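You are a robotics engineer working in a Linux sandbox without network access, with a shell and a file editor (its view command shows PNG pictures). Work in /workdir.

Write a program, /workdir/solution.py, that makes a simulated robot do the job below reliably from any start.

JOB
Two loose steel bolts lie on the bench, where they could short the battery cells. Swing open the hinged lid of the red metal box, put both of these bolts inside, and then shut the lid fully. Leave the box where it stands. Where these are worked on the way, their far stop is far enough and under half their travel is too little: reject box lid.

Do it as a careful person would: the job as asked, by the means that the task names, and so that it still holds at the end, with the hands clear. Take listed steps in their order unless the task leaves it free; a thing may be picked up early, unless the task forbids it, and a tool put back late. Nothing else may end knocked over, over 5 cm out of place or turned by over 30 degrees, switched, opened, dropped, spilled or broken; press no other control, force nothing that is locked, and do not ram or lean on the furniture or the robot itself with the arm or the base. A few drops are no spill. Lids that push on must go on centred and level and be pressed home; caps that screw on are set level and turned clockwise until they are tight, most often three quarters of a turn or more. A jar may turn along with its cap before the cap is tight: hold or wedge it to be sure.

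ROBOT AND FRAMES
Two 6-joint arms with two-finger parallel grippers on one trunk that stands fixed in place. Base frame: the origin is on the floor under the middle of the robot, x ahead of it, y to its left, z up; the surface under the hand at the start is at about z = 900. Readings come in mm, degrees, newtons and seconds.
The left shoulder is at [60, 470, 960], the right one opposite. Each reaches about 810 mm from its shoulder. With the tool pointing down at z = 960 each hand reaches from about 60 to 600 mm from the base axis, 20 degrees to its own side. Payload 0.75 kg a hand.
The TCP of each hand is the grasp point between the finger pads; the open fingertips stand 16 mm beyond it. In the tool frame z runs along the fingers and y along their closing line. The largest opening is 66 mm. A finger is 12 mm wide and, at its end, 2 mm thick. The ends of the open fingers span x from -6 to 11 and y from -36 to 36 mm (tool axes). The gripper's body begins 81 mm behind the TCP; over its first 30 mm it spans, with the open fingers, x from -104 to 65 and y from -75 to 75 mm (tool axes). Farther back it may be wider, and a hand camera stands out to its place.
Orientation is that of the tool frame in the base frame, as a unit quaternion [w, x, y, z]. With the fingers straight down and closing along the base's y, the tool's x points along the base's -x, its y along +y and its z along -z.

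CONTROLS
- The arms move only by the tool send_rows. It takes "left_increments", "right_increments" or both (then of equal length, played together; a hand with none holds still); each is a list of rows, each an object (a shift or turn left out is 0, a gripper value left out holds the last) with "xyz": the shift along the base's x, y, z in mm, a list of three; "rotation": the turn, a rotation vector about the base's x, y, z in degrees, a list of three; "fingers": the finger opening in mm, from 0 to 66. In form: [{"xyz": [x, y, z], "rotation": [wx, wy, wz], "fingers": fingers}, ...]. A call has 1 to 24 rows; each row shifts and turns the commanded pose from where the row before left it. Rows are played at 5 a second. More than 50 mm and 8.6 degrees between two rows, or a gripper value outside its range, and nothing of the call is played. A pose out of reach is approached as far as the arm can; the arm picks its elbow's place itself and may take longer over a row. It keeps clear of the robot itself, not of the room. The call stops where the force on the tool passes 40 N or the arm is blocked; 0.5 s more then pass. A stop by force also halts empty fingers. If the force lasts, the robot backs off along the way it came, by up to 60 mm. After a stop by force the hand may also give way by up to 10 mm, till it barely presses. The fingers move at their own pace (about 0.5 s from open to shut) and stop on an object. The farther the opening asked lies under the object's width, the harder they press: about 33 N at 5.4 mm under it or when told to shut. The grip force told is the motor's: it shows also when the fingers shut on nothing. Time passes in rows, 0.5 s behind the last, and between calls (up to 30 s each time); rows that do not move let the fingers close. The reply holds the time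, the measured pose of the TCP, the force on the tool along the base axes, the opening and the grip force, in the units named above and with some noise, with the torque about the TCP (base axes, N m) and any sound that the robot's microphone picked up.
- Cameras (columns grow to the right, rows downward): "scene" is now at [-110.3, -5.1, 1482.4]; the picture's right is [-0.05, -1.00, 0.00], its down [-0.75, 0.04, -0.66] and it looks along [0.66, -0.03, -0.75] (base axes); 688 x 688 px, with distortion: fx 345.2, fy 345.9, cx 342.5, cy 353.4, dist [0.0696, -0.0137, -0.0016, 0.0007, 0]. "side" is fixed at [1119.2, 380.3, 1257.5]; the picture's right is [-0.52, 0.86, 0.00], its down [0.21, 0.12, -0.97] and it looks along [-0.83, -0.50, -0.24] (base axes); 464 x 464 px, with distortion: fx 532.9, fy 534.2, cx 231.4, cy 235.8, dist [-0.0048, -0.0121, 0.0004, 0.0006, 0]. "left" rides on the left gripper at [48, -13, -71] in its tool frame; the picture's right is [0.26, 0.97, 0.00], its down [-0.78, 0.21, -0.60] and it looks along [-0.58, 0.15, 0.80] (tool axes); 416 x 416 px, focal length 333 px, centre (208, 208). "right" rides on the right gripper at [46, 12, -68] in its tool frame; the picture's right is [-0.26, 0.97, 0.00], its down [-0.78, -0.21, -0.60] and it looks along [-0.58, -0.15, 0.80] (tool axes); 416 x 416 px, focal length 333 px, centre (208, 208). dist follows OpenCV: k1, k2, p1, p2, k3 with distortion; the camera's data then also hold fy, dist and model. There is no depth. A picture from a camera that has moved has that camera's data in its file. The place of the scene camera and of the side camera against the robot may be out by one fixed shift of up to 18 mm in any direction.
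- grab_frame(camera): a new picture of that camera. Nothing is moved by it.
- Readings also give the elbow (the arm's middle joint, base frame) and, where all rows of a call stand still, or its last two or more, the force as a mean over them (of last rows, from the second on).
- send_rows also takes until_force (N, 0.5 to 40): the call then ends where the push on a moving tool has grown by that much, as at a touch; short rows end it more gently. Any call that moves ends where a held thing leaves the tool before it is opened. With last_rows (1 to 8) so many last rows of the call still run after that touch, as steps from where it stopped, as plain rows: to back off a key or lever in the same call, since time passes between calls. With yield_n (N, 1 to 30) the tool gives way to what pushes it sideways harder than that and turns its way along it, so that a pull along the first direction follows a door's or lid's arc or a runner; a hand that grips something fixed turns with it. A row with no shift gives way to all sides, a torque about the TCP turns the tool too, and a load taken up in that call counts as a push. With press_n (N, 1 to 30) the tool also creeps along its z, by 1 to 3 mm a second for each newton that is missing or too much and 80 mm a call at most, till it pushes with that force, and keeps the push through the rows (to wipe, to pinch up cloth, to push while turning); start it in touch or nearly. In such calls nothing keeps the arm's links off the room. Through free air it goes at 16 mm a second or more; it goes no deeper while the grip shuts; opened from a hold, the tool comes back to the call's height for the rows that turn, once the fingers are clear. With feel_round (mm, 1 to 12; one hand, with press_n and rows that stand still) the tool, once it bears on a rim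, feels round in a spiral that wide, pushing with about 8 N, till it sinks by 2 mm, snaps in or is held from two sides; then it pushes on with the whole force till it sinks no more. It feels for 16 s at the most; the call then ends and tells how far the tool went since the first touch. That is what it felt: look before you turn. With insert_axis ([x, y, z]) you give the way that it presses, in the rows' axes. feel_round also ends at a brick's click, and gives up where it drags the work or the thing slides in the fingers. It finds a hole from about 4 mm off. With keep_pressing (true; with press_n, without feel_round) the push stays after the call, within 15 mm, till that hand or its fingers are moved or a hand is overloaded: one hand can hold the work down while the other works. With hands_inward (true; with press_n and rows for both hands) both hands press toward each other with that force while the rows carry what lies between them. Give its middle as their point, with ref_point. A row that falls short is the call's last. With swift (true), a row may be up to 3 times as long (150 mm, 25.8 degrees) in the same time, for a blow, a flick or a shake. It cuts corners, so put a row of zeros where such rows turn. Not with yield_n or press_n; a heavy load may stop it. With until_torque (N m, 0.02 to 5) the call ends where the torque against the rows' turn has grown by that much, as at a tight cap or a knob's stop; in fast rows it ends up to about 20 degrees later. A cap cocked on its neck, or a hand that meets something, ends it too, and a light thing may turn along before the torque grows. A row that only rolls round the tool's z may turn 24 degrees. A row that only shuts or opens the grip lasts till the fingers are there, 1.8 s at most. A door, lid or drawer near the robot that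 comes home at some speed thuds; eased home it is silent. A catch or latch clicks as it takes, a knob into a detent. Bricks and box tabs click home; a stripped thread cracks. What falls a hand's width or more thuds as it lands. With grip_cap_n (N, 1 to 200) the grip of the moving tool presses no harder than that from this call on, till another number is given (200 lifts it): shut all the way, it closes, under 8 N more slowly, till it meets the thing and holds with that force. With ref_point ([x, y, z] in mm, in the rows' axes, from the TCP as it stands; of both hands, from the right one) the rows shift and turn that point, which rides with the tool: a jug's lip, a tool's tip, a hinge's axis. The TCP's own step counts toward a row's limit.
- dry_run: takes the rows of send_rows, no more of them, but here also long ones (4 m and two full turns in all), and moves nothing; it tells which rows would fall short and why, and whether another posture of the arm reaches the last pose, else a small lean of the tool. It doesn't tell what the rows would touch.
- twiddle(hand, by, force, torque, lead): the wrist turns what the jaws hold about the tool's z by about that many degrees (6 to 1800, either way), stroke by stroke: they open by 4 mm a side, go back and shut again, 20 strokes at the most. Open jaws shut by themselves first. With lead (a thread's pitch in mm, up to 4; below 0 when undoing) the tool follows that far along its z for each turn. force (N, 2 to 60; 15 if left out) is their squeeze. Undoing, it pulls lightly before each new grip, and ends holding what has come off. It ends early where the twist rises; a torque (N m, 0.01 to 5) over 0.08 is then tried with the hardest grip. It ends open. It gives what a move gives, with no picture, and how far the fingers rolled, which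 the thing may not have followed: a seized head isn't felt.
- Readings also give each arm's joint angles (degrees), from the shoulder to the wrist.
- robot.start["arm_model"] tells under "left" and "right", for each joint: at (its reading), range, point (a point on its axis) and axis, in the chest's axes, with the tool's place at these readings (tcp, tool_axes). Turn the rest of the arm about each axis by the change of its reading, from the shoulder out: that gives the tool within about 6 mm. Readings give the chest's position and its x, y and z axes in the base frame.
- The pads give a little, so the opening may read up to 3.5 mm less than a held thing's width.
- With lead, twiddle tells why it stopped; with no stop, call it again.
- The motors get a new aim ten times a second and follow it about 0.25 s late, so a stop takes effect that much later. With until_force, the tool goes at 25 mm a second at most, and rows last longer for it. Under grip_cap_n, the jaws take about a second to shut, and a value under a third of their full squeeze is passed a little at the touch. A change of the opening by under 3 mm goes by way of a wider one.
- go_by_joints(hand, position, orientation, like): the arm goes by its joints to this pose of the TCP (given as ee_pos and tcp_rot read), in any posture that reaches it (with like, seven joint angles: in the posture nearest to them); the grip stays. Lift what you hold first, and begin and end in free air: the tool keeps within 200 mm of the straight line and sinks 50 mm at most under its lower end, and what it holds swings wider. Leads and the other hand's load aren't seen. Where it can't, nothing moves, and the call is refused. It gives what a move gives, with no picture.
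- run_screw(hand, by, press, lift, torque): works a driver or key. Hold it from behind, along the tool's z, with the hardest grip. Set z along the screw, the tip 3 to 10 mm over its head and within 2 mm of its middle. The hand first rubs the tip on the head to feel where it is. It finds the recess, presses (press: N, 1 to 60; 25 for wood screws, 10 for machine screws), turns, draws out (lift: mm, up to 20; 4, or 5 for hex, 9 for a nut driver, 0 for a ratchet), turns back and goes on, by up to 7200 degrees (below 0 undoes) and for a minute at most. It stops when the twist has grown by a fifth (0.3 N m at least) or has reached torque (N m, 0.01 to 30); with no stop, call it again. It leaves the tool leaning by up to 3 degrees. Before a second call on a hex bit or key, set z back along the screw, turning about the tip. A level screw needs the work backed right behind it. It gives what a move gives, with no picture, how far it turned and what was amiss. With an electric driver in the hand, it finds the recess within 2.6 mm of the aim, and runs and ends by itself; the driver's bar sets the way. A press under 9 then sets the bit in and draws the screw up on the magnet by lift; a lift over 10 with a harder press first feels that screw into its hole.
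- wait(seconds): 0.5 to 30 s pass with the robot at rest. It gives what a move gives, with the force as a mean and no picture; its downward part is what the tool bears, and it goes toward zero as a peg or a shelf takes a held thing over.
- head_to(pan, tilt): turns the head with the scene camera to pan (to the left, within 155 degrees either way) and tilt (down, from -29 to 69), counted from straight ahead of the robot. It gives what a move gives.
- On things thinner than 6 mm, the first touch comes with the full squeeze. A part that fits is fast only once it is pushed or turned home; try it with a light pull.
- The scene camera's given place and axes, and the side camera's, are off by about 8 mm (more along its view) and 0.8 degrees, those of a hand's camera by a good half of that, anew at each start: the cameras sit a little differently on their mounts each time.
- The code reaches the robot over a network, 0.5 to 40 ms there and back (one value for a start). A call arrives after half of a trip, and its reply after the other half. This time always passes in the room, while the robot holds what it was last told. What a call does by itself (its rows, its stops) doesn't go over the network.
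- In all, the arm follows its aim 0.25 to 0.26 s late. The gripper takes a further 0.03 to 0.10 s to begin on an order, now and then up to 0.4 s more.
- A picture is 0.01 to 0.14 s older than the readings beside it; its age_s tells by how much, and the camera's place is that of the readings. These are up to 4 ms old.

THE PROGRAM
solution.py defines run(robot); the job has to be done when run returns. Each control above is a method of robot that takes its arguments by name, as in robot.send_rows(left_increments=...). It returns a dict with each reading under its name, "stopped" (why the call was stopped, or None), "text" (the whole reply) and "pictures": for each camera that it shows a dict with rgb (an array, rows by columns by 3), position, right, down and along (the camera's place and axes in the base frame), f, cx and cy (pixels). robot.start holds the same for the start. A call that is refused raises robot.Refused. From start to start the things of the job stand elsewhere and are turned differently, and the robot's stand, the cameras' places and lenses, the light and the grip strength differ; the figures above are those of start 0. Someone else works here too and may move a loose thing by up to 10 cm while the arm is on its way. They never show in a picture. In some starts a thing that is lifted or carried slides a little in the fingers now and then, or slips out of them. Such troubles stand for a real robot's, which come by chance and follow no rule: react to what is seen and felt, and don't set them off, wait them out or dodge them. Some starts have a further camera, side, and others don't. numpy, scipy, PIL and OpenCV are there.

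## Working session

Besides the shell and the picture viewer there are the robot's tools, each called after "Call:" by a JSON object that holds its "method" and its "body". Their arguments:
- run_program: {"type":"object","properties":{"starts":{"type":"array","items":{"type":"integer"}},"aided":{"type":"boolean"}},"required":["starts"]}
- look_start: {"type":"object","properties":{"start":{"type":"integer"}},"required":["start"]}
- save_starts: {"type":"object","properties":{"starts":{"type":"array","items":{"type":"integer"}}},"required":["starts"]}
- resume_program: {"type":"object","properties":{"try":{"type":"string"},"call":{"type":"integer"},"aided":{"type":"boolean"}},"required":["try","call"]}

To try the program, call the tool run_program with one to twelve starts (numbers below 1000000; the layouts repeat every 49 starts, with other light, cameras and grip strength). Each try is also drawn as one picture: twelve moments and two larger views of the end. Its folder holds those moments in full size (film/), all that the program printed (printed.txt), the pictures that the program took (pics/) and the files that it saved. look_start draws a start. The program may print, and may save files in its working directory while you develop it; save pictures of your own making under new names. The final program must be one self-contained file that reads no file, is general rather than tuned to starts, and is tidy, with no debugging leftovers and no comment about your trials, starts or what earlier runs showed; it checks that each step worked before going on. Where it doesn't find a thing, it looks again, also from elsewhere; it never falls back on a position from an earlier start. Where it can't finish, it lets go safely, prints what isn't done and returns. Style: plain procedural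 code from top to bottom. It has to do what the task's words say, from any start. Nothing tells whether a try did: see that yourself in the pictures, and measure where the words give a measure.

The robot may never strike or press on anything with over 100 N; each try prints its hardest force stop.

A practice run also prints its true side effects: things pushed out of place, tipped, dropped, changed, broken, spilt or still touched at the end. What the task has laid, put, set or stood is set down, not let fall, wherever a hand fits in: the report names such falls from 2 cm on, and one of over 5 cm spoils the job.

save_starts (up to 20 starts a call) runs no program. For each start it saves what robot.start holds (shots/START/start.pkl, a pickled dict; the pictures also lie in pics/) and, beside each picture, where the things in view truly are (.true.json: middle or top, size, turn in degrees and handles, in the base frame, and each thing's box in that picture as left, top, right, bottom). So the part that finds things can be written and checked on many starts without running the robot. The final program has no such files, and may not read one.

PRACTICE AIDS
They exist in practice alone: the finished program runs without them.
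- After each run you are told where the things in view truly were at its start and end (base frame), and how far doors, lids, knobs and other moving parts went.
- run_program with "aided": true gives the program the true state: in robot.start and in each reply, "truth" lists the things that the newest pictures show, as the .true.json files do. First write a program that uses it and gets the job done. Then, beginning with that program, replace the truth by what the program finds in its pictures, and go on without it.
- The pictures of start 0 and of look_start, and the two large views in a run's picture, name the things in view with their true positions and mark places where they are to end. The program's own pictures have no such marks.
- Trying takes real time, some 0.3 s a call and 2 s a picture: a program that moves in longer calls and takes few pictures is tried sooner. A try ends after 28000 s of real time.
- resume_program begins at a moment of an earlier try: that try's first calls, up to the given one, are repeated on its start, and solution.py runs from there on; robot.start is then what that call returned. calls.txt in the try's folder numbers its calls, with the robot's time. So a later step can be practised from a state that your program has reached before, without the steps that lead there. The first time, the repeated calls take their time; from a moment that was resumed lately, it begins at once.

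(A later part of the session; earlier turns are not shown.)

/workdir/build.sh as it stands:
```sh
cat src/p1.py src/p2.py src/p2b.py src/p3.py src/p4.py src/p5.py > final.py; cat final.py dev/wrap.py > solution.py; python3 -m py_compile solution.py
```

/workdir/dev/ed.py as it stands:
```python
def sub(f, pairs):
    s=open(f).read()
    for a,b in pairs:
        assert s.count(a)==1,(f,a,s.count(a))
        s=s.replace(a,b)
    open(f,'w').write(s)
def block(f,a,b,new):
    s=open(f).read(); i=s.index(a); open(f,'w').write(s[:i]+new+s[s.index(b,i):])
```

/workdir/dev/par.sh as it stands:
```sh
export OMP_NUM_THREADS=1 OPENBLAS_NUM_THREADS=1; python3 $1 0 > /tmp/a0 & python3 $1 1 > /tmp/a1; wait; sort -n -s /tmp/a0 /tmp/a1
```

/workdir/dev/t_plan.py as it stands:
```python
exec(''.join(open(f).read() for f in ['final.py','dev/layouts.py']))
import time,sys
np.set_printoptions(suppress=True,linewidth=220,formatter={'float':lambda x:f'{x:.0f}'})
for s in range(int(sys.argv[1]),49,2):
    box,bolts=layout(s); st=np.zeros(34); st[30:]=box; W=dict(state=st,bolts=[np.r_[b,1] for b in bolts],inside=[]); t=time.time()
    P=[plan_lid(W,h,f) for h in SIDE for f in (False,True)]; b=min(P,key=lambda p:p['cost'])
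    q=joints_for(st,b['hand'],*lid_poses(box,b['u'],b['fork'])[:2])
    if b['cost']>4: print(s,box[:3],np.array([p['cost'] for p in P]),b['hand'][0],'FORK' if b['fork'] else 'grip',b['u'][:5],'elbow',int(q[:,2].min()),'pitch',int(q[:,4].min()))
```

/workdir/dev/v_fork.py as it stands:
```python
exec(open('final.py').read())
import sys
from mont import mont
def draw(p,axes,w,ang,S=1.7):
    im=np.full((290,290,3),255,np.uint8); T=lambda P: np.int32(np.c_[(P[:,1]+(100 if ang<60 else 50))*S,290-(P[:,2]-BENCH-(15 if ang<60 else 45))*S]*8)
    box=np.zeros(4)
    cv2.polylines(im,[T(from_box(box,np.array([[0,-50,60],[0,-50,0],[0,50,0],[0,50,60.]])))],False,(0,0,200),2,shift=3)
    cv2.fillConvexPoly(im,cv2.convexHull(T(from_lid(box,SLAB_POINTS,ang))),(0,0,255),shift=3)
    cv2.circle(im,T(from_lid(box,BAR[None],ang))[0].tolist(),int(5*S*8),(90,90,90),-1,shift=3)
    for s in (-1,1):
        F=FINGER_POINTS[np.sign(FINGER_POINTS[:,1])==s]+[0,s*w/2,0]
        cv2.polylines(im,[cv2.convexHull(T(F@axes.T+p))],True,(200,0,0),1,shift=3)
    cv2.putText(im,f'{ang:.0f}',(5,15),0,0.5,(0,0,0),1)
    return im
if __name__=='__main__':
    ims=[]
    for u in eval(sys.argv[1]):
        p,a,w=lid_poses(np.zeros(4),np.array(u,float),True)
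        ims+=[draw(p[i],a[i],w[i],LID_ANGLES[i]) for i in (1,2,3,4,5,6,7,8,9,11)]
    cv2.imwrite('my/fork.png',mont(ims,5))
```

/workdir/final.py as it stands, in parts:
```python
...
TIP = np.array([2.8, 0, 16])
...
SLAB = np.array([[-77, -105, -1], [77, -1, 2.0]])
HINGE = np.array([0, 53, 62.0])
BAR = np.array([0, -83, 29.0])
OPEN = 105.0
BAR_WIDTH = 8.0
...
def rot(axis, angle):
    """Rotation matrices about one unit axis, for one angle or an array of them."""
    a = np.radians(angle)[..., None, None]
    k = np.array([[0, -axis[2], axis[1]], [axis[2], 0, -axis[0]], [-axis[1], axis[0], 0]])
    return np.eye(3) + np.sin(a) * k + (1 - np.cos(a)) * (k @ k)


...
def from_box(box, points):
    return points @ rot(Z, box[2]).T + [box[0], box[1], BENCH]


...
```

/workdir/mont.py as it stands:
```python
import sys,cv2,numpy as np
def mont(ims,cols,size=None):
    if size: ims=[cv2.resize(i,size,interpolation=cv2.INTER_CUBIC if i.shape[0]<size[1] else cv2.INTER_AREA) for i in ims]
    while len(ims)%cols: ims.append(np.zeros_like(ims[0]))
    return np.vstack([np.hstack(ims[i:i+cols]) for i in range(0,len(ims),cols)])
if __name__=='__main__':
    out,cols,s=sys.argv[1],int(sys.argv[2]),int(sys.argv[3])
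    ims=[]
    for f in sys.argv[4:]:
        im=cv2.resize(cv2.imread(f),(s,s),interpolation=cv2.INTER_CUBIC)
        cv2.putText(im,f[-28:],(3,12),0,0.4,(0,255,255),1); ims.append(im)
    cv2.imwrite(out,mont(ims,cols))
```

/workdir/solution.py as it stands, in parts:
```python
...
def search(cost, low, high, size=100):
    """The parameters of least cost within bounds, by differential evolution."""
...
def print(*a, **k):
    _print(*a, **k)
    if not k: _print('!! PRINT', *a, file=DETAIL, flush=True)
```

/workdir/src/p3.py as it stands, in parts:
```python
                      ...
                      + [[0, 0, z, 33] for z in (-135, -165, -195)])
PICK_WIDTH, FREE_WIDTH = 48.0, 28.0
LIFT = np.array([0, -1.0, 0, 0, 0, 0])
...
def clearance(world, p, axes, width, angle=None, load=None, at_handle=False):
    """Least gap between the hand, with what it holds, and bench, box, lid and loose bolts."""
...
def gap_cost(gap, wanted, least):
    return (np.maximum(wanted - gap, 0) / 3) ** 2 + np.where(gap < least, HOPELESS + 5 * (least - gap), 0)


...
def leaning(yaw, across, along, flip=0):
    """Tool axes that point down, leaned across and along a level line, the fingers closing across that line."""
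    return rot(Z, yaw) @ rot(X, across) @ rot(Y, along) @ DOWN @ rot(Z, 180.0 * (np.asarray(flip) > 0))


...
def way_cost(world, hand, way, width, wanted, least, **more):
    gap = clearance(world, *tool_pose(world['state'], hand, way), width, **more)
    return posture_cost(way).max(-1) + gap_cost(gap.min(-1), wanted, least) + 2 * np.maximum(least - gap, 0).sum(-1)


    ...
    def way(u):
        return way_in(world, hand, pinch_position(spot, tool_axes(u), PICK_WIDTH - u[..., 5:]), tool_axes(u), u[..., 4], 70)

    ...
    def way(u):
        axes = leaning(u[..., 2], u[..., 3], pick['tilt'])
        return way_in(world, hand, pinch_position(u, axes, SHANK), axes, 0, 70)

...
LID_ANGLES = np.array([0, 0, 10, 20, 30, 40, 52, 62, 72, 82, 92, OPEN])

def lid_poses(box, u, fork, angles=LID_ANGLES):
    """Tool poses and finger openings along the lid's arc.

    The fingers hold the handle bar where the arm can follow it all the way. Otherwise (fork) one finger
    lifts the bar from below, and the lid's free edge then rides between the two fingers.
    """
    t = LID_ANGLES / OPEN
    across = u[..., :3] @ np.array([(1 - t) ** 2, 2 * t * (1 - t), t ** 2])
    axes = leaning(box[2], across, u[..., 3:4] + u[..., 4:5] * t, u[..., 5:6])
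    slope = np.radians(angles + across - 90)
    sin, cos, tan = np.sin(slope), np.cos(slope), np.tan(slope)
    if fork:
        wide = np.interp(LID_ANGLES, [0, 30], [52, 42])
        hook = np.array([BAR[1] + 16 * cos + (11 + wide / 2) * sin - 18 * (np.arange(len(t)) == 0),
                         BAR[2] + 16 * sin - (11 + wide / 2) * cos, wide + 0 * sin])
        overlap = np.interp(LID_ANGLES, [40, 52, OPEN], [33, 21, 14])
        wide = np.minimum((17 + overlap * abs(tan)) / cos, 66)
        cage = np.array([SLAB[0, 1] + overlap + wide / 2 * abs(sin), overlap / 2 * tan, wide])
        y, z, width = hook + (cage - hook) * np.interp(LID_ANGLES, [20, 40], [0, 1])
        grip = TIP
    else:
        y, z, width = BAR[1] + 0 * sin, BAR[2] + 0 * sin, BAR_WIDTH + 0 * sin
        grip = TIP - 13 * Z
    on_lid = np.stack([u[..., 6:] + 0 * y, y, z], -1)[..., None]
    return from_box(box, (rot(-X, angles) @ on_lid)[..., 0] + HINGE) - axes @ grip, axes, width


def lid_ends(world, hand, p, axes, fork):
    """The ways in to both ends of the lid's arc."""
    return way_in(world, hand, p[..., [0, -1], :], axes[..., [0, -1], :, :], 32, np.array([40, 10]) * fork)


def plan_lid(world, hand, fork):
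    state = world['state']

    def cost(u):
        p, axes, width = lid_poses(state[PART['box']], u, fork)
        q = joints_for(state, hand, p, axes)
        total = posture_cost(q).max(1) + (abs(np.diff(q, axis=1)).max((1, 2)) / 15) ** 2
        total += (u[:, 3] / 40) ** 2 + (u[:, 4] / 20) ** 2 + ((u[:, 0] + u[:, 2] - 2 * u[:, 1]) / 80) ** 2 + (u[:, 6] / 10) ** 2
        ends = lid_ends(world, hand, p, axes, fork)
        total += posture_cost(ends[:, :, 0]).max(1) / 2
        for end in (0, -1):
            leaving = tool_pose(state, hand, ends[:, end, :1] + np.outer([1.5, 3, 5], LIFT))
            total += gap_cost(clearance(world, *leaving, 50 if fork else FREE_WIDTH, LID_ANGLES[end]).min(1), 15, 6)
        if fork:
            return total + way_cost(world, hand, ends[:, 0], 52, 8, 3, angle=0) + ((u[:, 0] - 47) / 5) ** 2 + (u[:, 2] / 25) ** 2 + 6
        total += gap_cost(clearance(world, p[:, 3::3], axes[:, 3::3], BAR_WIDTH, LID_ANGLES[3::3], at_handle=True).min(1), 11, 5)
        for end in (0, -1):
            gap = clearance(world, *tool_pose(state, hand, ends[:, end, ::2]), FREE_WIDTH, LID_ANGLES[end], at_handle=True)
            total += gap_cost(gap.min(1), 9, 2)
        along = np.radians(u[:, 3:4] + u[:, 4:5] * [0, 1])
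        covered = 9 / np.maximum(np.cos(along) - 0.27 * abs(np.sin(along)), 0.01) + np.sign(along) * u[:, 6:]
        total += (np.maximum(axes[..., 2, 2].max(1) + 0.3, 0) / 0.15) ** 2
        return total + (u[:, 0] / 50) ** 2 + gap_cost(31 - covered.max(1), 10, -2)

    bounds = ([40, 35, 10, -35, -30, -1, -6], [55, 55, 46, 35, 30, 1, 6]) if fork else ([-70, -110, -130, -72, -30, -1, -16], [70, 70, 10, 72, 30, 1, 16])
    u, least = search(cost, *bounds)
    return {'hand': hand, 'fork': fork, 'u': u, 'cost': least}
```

View /workdir/my/fork.png

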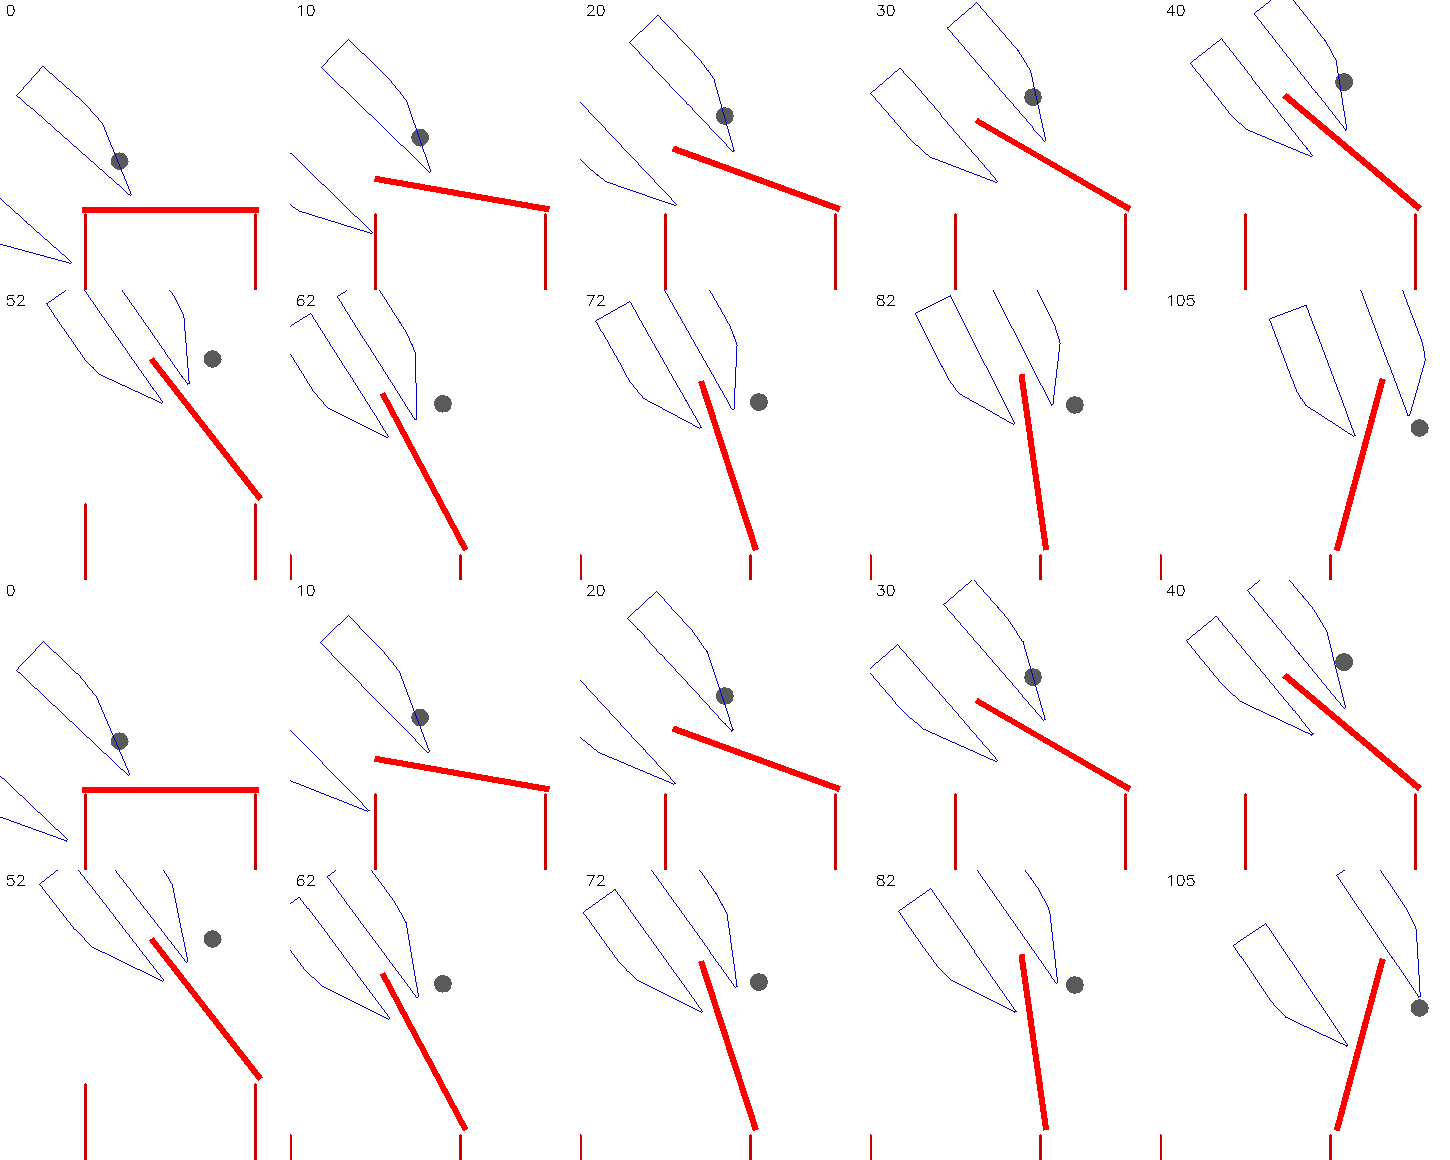

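```bash
cd /workdir && cat dev/ed.py && python3 - <<'E'
exec(open('dev/ed.py').read())
sub('src/p3.py',[
("wide = np.interp(LID_ANGLES, [0, 30], [52, 42])\n        hook = np.array([BAR[1] + 16 * cos + (11 + wide / 2) * sin - 18 * (np.arange(len(t)) == 0),\n                         BAR[2] + 16 * sin - (11 + wide / 2) * cos, wide + 0 * sin])",
 "under = 12 + HOOK_WIDTH / 2\n        hook = np.array([BAR[1] + 15 * cos + under * sin - 16 * (np.arange(len(t)) == 0),\n                         BAR[2] + 15 * sin - under * cos, HOOK_WIDTH + 0 * sin])"),
("(17 + overlap * abs(tan))","(21 + overlap * abs(tan))"),
("PICK_WIDTH, FREE_WIDTH = 48.0, 28.0","HOOK_WIDTH, PICK_WIDTH, FREE_WIDTH = 56.0, 48.0, 28.0"),
("            return total + way_cost(world, hand, ends[:, 0], 52, 8, 3, angle=0) + ((u[:, 0] - 47) / 5) ** 2 + (u[:, 2] / 25) ** 2 + 6\n",
 "            total += gap_cost(clearance(world, p[:, 1:5], axes[:, 1:5], width[:, 1:5], OPEN, at_handle=True)[:, 1:].min(1), 16, 8)\n"
 "            total += way_cost(world, hand, ends[:, 0], HOOK_WIDTH, 8, 3, angle=0)\n"
 "            return total + ((u[:, 0] - 42) / 5) ** 2 + (u[:, 2] / 25) ** 2 + (u[:, 3] / 20) ** 2 + 6\n"),
("50 if fork else FREE_WIDTH","HOOK_WIDTH if fork else FREE_WIDTH"),
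("([40, 35, 10, -35, -30, -1, -6], [55, 55, 46, 35, 30, 1, 6])","([34, 20, 10, -35, -30, -1, -6], [45, 55, 46, 35, 30, 1, 6])"),
])
E
bash build.sh; time bash dev/par.sh dev/t_plan.py
```

```text
def sub(f, pairs):
    s=open(f).read()
    for a,b in pairs:
        assert s.count(a)==1,(f,a,s.count(a))
        s=s.replace(a,b)
    open(f,'w').write(s)
def block(f,a,b,new):
    s=open(f).read(); i=s.index(a); open(f,'w').write(s[:i]+new+s[s.index(b,i):])
0 [588 -43 41] [7 5673 5 30] r grip [-11 -43 -56 -43 -6] elbow 46 pitch 45
5 [549 -54 -34] [5 1076 1049 18] l grip [-31 -50 -53 -49 1] elbow 45 pitch 33
9 [646 51 131] [5 1142 339 5931] l grip [-36 -51 -54 49 -2] elbow 45 pitch 31
10 [577 -158 -7] [363 5462 281 11] r FORK [40 21 34 -10 -18] elbow 54 pitch 47
11 [554 -55 -126] [2967 633 12 11] r FORK [39 20 12 25 20] elbow 54 pitch 47
14 [458 -135 -5] [5 5279 26 8] l grip [-59 -56 -41 -23 2] elbow 44 pitch 26
15 [550 84 -79] [306 11 1296 476] l FORK [38 22 31 -15 -23] elbow 52 pitch 44
17 [651 -138 -143] [3267 1939 13 15] r grip [-15 -37 -53 51 5] elbow 32 pitch 33
18 [576 -174 -131] [3181 1600 8 9] r grip [-5 -23 -50 36 16] elbow 44 pitch 49
21 [488 -129 -97] [1024 309 155 9] r FORK [40 20 25 10 8] elbow 55 pitch 44
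22 [527 -103 -45] [15 1019 863 11] r FORK [39 22 46 -2 -3] elbow 52 pitch 28
23 [486 -117 16] [5 5733 6 8] l grip [-66 -64 -38 -6 1] elbow 43 pitch 23
27 [535 -152 6] [222 5519 12 9] r FORK [40 20 17 -8 -20] elbow 53 pitch 62
28 [530 -46 -125] [1877 488 9 11] r grip [-21 -21 -51 46 7] elbow 41 pitch 43
30 [601 -172 -61] [1001 1467 1098 14] r FORK [37 29 46 1 -3] elbow 42 pitch 31
31 [545 -95 -109] [1429 594 280 11] r FORK [39 21 26 14 24] elbow 54 pitch 48
34 [581 -93 -35] [28 1608 1034 17] r FORK [36 30 46 -4 -17] elbow 33 pitch 39
37 [452 -145 -36] [5 1614 305 8] l grip [-42 -57 -51 -48 5] elbow 43 pitch 27
38 [575 43 175] [387 14 5 5032] r grip [-64 -59 -45 22 0] elbow 44 pitch 25
39 [588 -89 -19] [29 2333 733 15] r FORK [36 27 46 -15 -16] elbow 43 pitch 37
41 [613 -22 11] [7 5683 496 19] l grip [-67 -59 -51 -20 -3] elbow 38 pitch 25
43 [553 89 -71] [287 11 1493 615] l FORK [39 20 29 -12 -27] elbow 53 pitch 43
44 [576 -54 -43] [25 920 1319 316] l grip [-16 -50 -67 -55 -4] elbow 27 pitch 35
real	1m47.362s
user	3m5.708s
sys	0m11.750s
```

```bash
cd /workdir && python3 - <<'E'
exec(open('dev/ed.py').read())
sub('src/p3.py',[
("clearance(world, p[:, 1:5], axes[:, 1:5], width[:, 1:5], OPEN, at_handle=True)[:, 1:].min(1), 16, 8)","clearance(world, p[:, 2:5], axes[:, 2:5], width[:, 2:5], OPEN).min(1), 16, 8)"),
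])
E
bash build.sh; cp mont.py dev/ 2>/dev/null; python3 dev/v_fork.py "[[38,22,31,-15,-23,-1,0],[36,30,46,-4,-17,1,0]]"
```

```text
(no output)
```

View /workdir/my/fork.png

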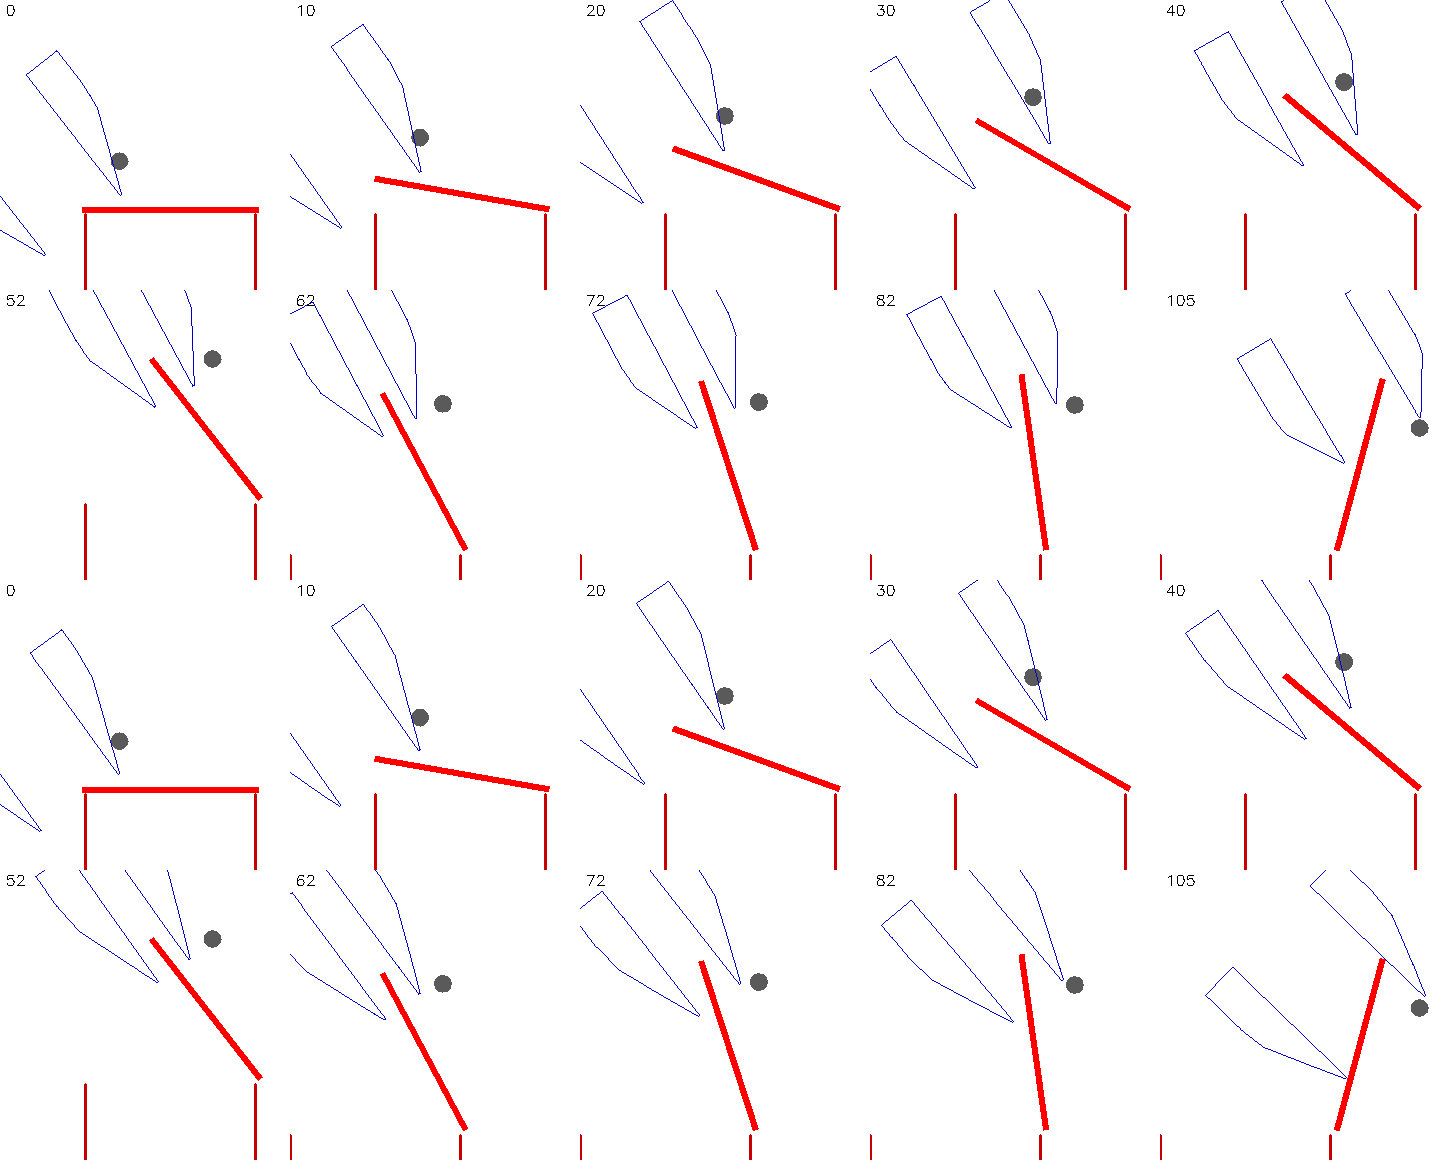

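```bash
cd /workdir && python3 - <<'E'
exec(open('dev/ed.py').read())
block('src/p3.py','def lid_poses','def lid_ends','''def lid_poses(box, u, fork):
    """Tool poses and finger openings along the lid's arc.

    The fingers hold the handle bar where the arm can follow it all the way. Otherwise (fork) one finger
    lifts the bar from below, and the lid's free edge then rides between the two fingers.
    """
    t = LID_ANGLES / OPEN
    across = u[..., :3] @ np.array([(1 - t) ** 2, 2 * t * (1 - t), t ** 2])
    axes = leaning(box[2], across, u[..., 3:4] + u[..., 4:5] * t, u[..., 5:6])
    slope = np.radians(LID_ANGLES + across - 90)
    sin, cos, tan = np.sin(slope), np.cos(slope), np.tan(slope)
    if fork:
        bite = np.interp(LID_ANGLES, [40, 62, OPEN], [33, 21, 12])
        snug = np.minimum((21 + bite * abs(tan)) / cos, 66)
        width = HOOK_WIDTH + (snug - HOOK_WIDTH) * np.interp(LID_ANGLES, [25, 45], [0, 1])
        under, short = 12 + width / 2, 16 * (np.arange(len(t)) == 0)
        hook = np.array([BAR[1] + 15 * cos + under * sin - short, BAR[2] + 15 * sin - under * cos])
        cage = np.array([SLAB[0, 1] + bite + width / 2 * sin, bite / 2 * tan])
        y, z = hook + (cage - hook) * np.interp(LID_ANGLES, [45, 62], [0, 1])
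        point = TIP
    else:
        y, z, width = (np.full_like(slope, value) for value in (BAR[1], BAR[2], BAR_WIDTH))
        point = TIP - 13 * Z
    on_lid = np.stack(np.broadcast_arrays(u[..., 6:], y, z), -1)[..., None]
    return from_box(box, (rot(-X, LID_ANGLES) @ on_lid)[..., 0] + HINGE) - axes @ point, axes, width


''')
sub('src/p3.py',[("OPEN).min(1), 16, 8)","OPEN).min(1), 14, 8)"),("([34, 20, 10,","([34, 26, 10,")])
E
bash build.sh; python3 dev/v_fork.py "[[38,26,31,-15,-23,-1,0],[39,26,12,25,20,1,0]]"
```

```text
(no output)
```

View /workdir/my/fork.png

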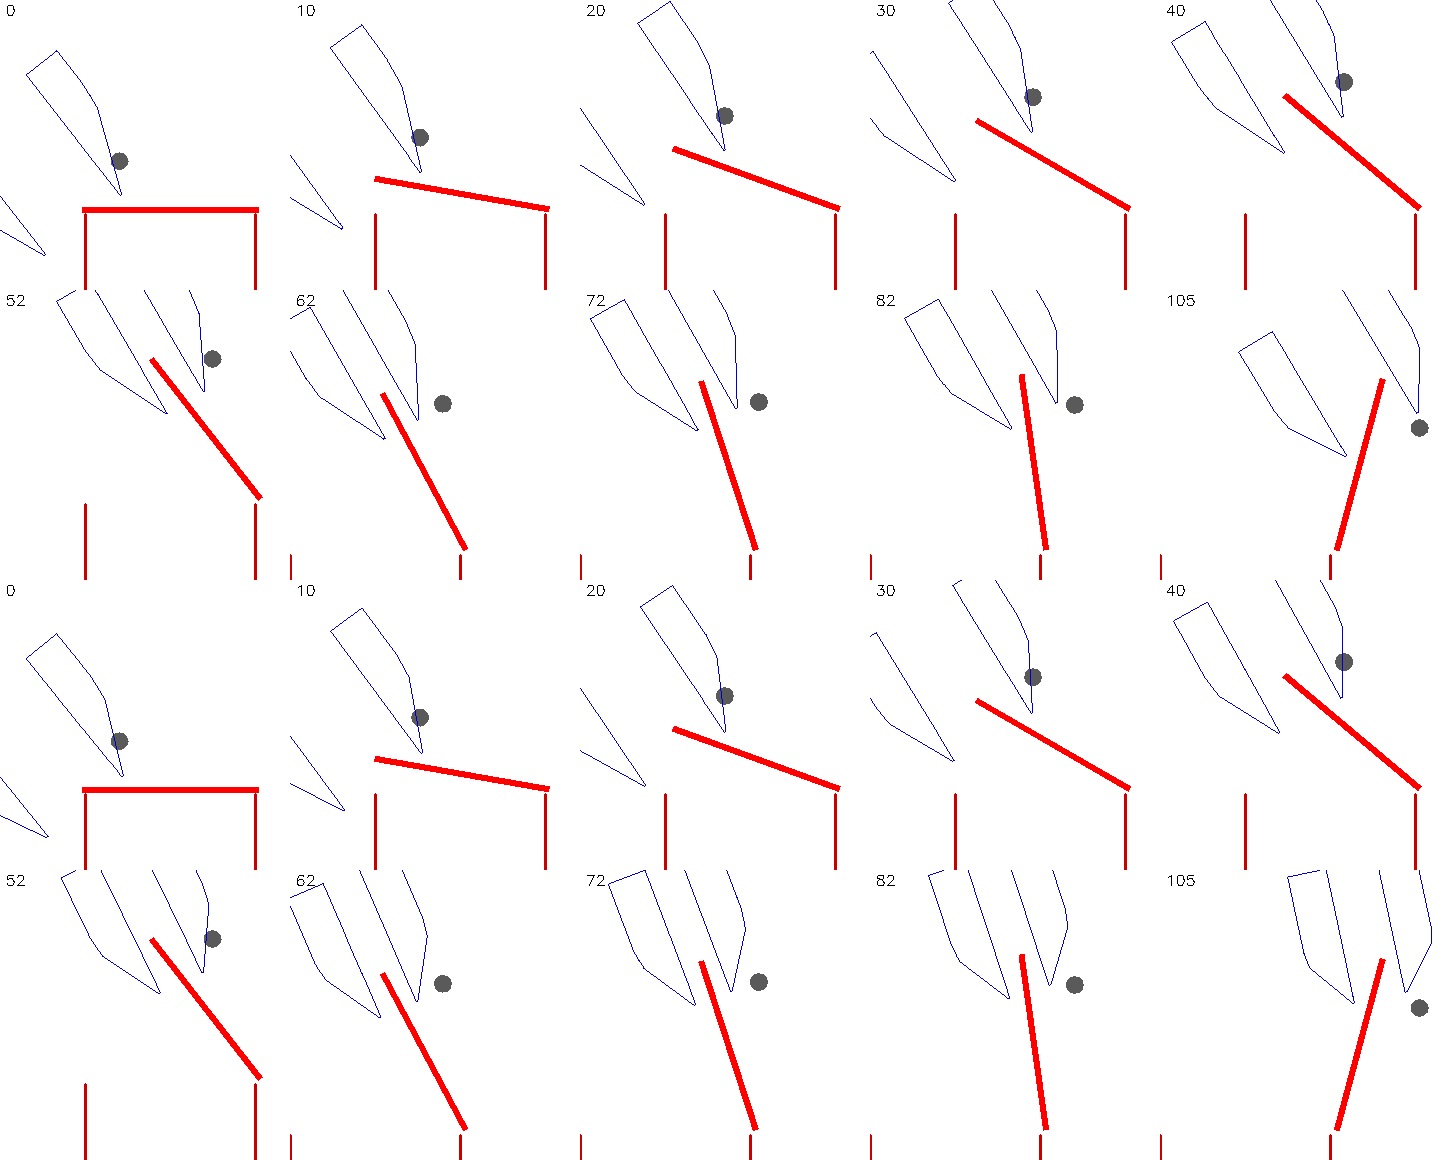

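```bash
cd /workdir && cat > dev/lidonly.py <<'E'

def stow_bolts(world): pass
_move = move
def move(world, hand, way, pace, widths=None):
    if len(way) == len(LID_ANGLES) - 1:
        for q, w in zip(way, widths): _move(world, hand, [q], pace, [w])
    else: _move(world, hand, way, pace, widths)
E
bash build.sh; cat dev/lidonly.py >> solution.py
cat > dev/arc.sh <<'E'
for r in "$@"; do echo == $r; python3 - $r <<'P'
import re,sys
on=0;out=[]
for l in open(f'runs/{sys.argv[1]}/detail.txt'):
    if l.startswith('plan_lid'):
        if float(l.split()[3])<100: print(l.strip()[9:])
        on=1;out=[];b0=None
    m=re.search(r'err\[(.*?)\].* lid(-?\d+).*box\[(-?\d+), (-?\d+), (\d+)\](-?\d+)',l)
    if on and m and l.startswith('  '):
        e=max(abs(float(v)) for v in m[1].split()); b=[int(m[i]) for i in (3,4,6)]; b0=b0 or b
        s=f"{abs(int(m[2]))}"+(f"({b[0]-b0[0]},{b[1]-b0[1]},{b[2]-b0[2]})" if b!=b0 else '')+(f'e{e:.0f}' if e>7 else ''); b0=b
        if not out or out[-1]!=s: out.append(s)
    if on and l.startswith('fit scene'): print('  ',' '.join(out)); on=0
P
done
E
```

```text
(no output)
```

Call:
{"method": "run_program", "body": {"starts": [15,10,11,34,39,30], "aided": true}}

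```text
start 15: the program ran to its end; ended at 216 s after 88 calls; force stops 0; side effects: none; picture: runs/012_start15/film.png
truly, at the start (base frame, mm): reject box lid middle [547.0, 83.0, 965.0], turned to -0.0 degrees (shut 0.0, open 105.0); bolt middle [671.0, 271.0, 909.0], turned -106.0 degrees; reject box middle [550.0, 84.0, 930.0], turned -79.0 degrees; bolt middle [409.0, 138.0, 909.0], turned -163.0 degrees; bench scale tare button middle [594.0, -595.0, 919.0], slid to -0.0 (shut 0.0, open 2.0)
truly, at the end (base frame, mm): reject box lid middle [551.0, 83.0, 965.0], turned to -0.0 degrees (shut 0.0, open 105.0); bolt middle [671.0, 271.0, 909.0], turned -106.0 degrees; reject box middle [554.0, 84.0, 930.0], turned -80.0 degrees; bolt middle [409.0, 138.0, 909.0], turned -163.0 degrees; bench scale tare button middle [594.0, -595.0, 919.0], slid to -0.0 (shut 0.0, open 2.0); upper bench drawer middle [445.0, 500.0, 745.0], slid to 0.0 (shut 0.0, open 290.0)
truly, parts that move: reject box lid turns from 0 (shut) to 105 (open) degrees: -0 at the start, -0 to 105 on the way, -0 at the end; bench scale tare button slides from 0 (shut) to 2 (open) mm: -0 at the start, -0 to -0 on the way, -0 at the end; upper bench drawer slides from 0 (shut) to 290 (open) mm: 0 at the start, 0 to 0 on the way, 0 at the end; contact arm turns from 0 (shut) to 108 (open) degrees: 108 at the start, 108 to 108 on the way, 108 at the end; mode dial turns from -55 (shut) to 55 (open) degrees: -0 at the start, -0 to -0 on the way, -0 at the end
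Both bolts are in the box and the lid is shut.
NOTES  cpu 48

start 10: the program ran to its end; ended at 218 s after 90 calls; force stops 0; side effects: none; picture: runs/012_start10/film.png
truly, at the start (base frame, mm): reject box lid middle [577.0, -161.0, 965.0], turned to -0.0 degrees (shut 0.0, open 105.0); bolt middle [636.0, 263.0, 909.0], turned -46.0 degrees; reject box middle [577.0, -158.0, 930.0], turned -7.0 degrees; bolt middle [491.0, 214.0, 909.0], turned 64.0 degrees; bench scale tare button middle [594.0, -695.0, 919.0], slid to -0.0 (shut 0.0, open 2.0)
truly, at the end (base frame, mm): reject box lid middle [577.0, -160.0, 965.0], turned to -0.0 degrees (shut 0.0, open 105.0); bolt middle [636.0, 263.0, 909.0], turned -46.0 degrees; reject box middle [577.0, -158.0, 930.0], turned -7.0 degrees; bolt middle [491.0, 214.0, 909.0], turned 64.0 degrees; bench scale tare button middle [594.0, -695.0, 919.0], slid to -0.0 (shut 0.0, open 2.0); upper bench drawer middle [445.0, 400.0, 745.0], slid to 0.0 (shut 0.0, open 290.0)
truly, parts that move: reject box lid turns from 0 (shut) to 105 (open) degrees: -0 at the start, -0 to 105 on the way, -0 at the end; bench scale tare button slides from 0 (shut) to 2 (open) mm: -0 at the start, -0 to -0 on the way, -0 at the end; upper bench drawer slides from 0 (shut) to 290 (open) mm: 0 at the start, 0 to 0 on the way, 0 at the end; start button slides from 0 (shut) to 4 (open) mm: -0 at the start, -0 to -0 on the way, -0 at the end; contact arm turns from 0 (shut) to 108 (open) degrees: 108 at the start, 108 to 108 on the way, 108 at the end; mode dial turns from -55 (shut) to 55 (open) degrees: -0 at the start, -0 to -0 on the way, -0 at the end; analyser power switch turns from 9 (shut) to -9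 (open) degrees: 9 at the start, 9 to 9 on the way, 9 at the end; spray bottle trigger turns from 0 (shut) to 20 (open) degrees: -0 at the start, -0 to -0 on the way, -0 at the end
Both bolts are in the box and the lid is shut.
NOTES badfit 30 left 0.28 cpu 42

start 11: the program ran to its end; ended at 241 s after 96 calls; force stops 0; side effects: none; picture: runs/012_start11/film.png
truly, at the start (base frame, mm): reject box lid middle [552.0, -53.0, 965.0], turned to -0.0 degrees (shut 0.0, open 105.0); bolt middle [444.0, 143.0, 909.0], turned 0.0 degrees; reject box middle [554.0, -55.0, 930.0], turned -126.0 degrees; bolt middle [356.0, 142.0, 909.0], turned 54.0 degrees; bench scale tare button middle [594.0, -695.0, 919.0], slid to -0.0 (shut 0.0, open 2.0)
truly, at the end (base frame, mm): reject box lid middle [559.0, -55.0, 965.0], turned to -0.0 degrees (shut 0.0, open 105.0); bolt middle [444.0, 143.0, 909.0], turned 0.0 degrees; reject box middle [561.0, -57.0, 930.0], turned -129.0 degrees; bolt middle [356.0, 142.0, 909.0], turned 54.0 degrees; bench scale tare button middle [594.0, -695.0, 919.0], slid to -0.0 (shut 0.0, open 2.0); upper bench drawer middle [445.0, 400.0, 745.0], slid to 0.0 (shut 0.0, open 290.0)
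truly, parts that move: reject box lid turns from 0 (shut) to 105 (open) degrees: -0 at the start, -0 to 105 on the way, -0 at the end; bench scale tare button slides from 0 (shut) to 2 (open) mm: -0 at the start, -0 to -0 on the way, -0 at the end; upper bench drawer slides from 0 (shut) to 290 (open) mm: 0 at the start, 0 to 0 on the way, 0 at the end; start button slides from 0 (shut) to 4 (open) mm: -0 at the start, -0 to -0 on the way, -0 at the end; contact arm turns from 0 (shut) to 108 (open) degrees: 108 at the start, 108 to 108 on the way, 108 at the end; mode dial turns from -55 (shut) to 55 (open) degrees: -0 at the start, -0 to -0 on the way, -0 at the end; analyser power switch turns from 9 (shut) to -9 (open) degrees: 9 at the start, 9 to 9 on the way, 9 at the end; air valve turns from 90 (shut) to 0 (open) degrees: 0 at the start, 0 to 0 on the way, 0 at the end
Both bolts are in the box and the lid is shut.
NOTES  cpu 46

start 34: the program ran to its end; ended at 354 s after 142 calls; force stops 0; side effects: none; picture: runs/012_start34/film.png
truly, at the start (base frame, mm): reject box lid middle [579.0, -95.0, 965.0], turned to -0.0 degrees (shut 0.0, open 105.0); bolt middle [566.0, 106.0, 909.0], turned 102.0 degrees; reject box middle [581.0, -93.0, 930.0], turned -35.0 degrees; bolt middle [487.0, 131.0, 909.0], turned -109.0 degrees
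truly, at the end (base frame, mm): reject box lid middle [564.0, -114.0, 965.0], turned to -0.0 degrees (shut 0.0, open 105.0); bolt middle [566.0, 106.0, 909.0], turned 102.0 degrees; reject box middle [565.0, -112.0, 930.0], turned -34.0 degrees; bolt middle [487.0, 131.0, 909.0], turned -109.0 degrees; bench scale tare button middle [594.0, -695.0, 919.0], slid to -0.0 (shut 0.0, open 2.0)
truly, parts that move: reject box lid turns from 0 (shut) to 105 (open) degrees: -0 at the start, -0 to 105 on the way, -0 at the end; upper bench drawer slides from 0 (shut) to 290 (open) mm: 0 at the start, 0 to 0 on the way, 0 at the end; start button slides from 0 (shut) to 4 (open) mm: -0 at the start, -0 to -0 on the way, -0 at the end; bench scale tare button slides from 0 (shut) to 2 (open) mm: -0 at the start, -0 to -0 on the way, -0 at the end; contact arm turns from 0 (shut) to 108 (open) degrees: 108 at the start, 108 to 108 on the way, 108 at the end; mode dial turns from -55 (shut) to 55 (open) degrees: -0 at the start, -0 to -0 on the way, -0 at the end; analyser power switch turns from 9 (shut) to -9 (open) degrees: 9 at the start, 9 to 9 on the way, 9 at the end; spray bottle trigger turns from 0 (shut) to 20 (open) degrees: -0 at the start, -0 to -0 on the way, -0 at the end
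Trouble: the lid is not shut.
Trouble: the fingers missed the handle.
Trouble: the fingers missed the handle.
Trouble: the fingers missed the handle.
Not done: shutting the lid.
NOTES  cpu 71

start 39: the program ran to its end; ended at 309 s after 113 calls; force stops 0; side effects: none; picture: runs/012_start39/film.png
truly, at the start (base frame, mm): reject box lid middle [587.0, -92.0, 965.0], turned to -0.0 degrees (shut 0.0, open 105.0); bolt middle [536.0, 77.0, 909.0], turned -99.0 degrees; reject box middle [588.0, -89.0, 930.0], turned -19.0 degrees; bolt middle [491.0, 213.0, 909.0], turned 114.0 degrees; bench scale tare button middle [544.0, -745.0, 919.0], slid to -0.0 (shut 0.0, open 2.0); bench scale middle [630.0, -690.0, 909.0], turned -90.0 degrees
truly, at the end (base frame, mm): reject box lid middle [587.0, -92.0, 965.0], turned to -0.0 degrees (shut 0.0, open 105.0); bolt middle [536.0, 77.0, 909.0], turned -99.0 degrees; reject box middle [588.0, -89.0, 930.0], turned -19.0 degrees; bolt middle [491.0, 213.0, 909.0], turned 114.0 degrees; cleaning sponge middle [575.0, -315.0, 916.0]; mode dial middle [660.0, -485.0, 962.0], turned to -0.0 degrees (shut -55.0, open 55.0); start button middle [650.0, -553.0, 955.0], slid to -0.0 (shut 0.0, open 4.0); air valve middle [652.0, 550.0, 954.0], turned to 0.0 degrees (shut 90.0, open 0.0); bench scale tare button middle [544.0, -745.0, 919.0], slid to -0.0 (shut 0.0, open 2.0); contact arm middle [726.0, -400.0, 1075.0], turned to 108.0 degrees (shut 0.0, open 108.0); upper bench drawer middle [395.0, 350.0, 745.0], slid to 0.0 (shut 0.0, open 290.0)
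truly, parts that move: reject box lid turns from 0 (shut) to 105 (open) degrees: -0 at the start, -0 to -0 on the way, -0 at the end; bench scale tare button slides from 0 (shut) to 2 (open) mm: -0 at the start, -0 to -0 on the way, -0 at the end; air valve turns from 90 (shut) to 0 (open) degrees: 0 at the start, 0 to 0 on the way, 0 at the end; upper bench drawer slides from 0 (shut) to 290 (open) mm: 0 at the start, 0 to 0 on the way, 0 at the end; mode dial turns from -55 (shut) to 55 (open) degrees: -0 at the start, -0 to -0 on the way, -0 at the end; start button slides from 0 (shut) to 4 (open) mm: -0 at the start, -0 to -0 on the way, -0 at the end; contact arm turns from 0 (shut) to 108 (open) degrees: 108 at the start, 108 to 108 on the way, 108 at the end; spray bottle trigger turns from 0 (shut) to 20 (open) degrees: -0 at the start, -0 to -0 on the way, -0 at the end
Trouble: the fingers missed the handle.
Trouble: the fingers missed the handle.
Trouble: the fingers missed the handle.
Trouble: the fingers missed the handle.
Not done: shutting the lid.
NOTES badfit 25 left 0.52; badfit 42 left 0.43; badfit 47 left 0.5 cpu 75

start 30: the program ran to its end; ended at 241 s after 96 calls; force stops 0; side effects: none; picture: runs/012_start30/film.png
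truly, at the start (base frame, mm): reject box lid middle [599.0, -174.0, 965.0], turned to -0.0 degrees (shut 0.0, open 105.0); bolt middle [471.0, 43.0, 909.0], turned -36.0 degrees; reject box middle [601.0, -172.0, 930.0], turned -61.0 degrees; bolt middle [420.0, -107.0, 909.0], turned 34.0 degrees; air valve middle [652.0, 450.0, 954.0], turned to 0.0 degrees (shut 90.0, open 0.0); cleaning sponge middle [575.0, -415.0, 916.0]
truly, at the end (base frame, mm): reject box lid middle [602.0, -171.0, 965.0], turned to -0.0 degrees (shut 0.0, open 105.0); bolt middle [471.0, 43.0, 909.0], turned -36.0 degrees; reject box middle [604.0, -170.0, 930.0], turned -60.0 degrees; bolt middle [420.0, -107.0, 909.0], turned 34.0 degrees; cleaning sponge middle [575.0, -415.0, 916.0]; air valve middle [652.0, 450.0, 954.0], turned to 0.0 degrees (shut 90.0, open 0.0); mode dial middle [660.0, -585.0, 962.0], turned to -0.0 degrees (shut -55.0, open 55.0); contact arm middle [726.0, -500.0, 1075.0], turned to 108.0 degrees (shut 0.0, open 108.0); start button middle [650.0, -653.0, 955.0], slid to -0.0 (shut 0.0, open 4.0)
truly, parts that move: reject box lid turns from 0 (shut) to 105 (open) degrees: -0 at the start, -0 to 105 on the way, -0 at the end; air valve turns from 90 (shut) to 0 (open) degrees: 0 at the start, 0 to 0 on the way, 0 at the end; mode dial turns from -55 (shut) to 55 (open) degrees: -0 at the start, -0 to -0 on the way, -0 at the end; contact arm turns from 0 (shut) to 108 (open) degrees: 108 at the start, 108 to 108 on the way, 108 at the end; start button slides from 0 (shut) to 4 (open) mm: -0 at the start, -0 to -0 on the way, -0 at the end; spray bottle trigger turns from 0 (shut) to 20 (open) degrees: -0 at the start, -0 to -0 on the way, -0 at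 the end; analyser power switch turns from 9 (shut) to -9 (open) degrees: 9 at the start, 9 to 9 on the way, 9 at the end
Both bolts are in the box and the lid is shut.
NOTES badfit 69 right 0.6 cpu 45
```

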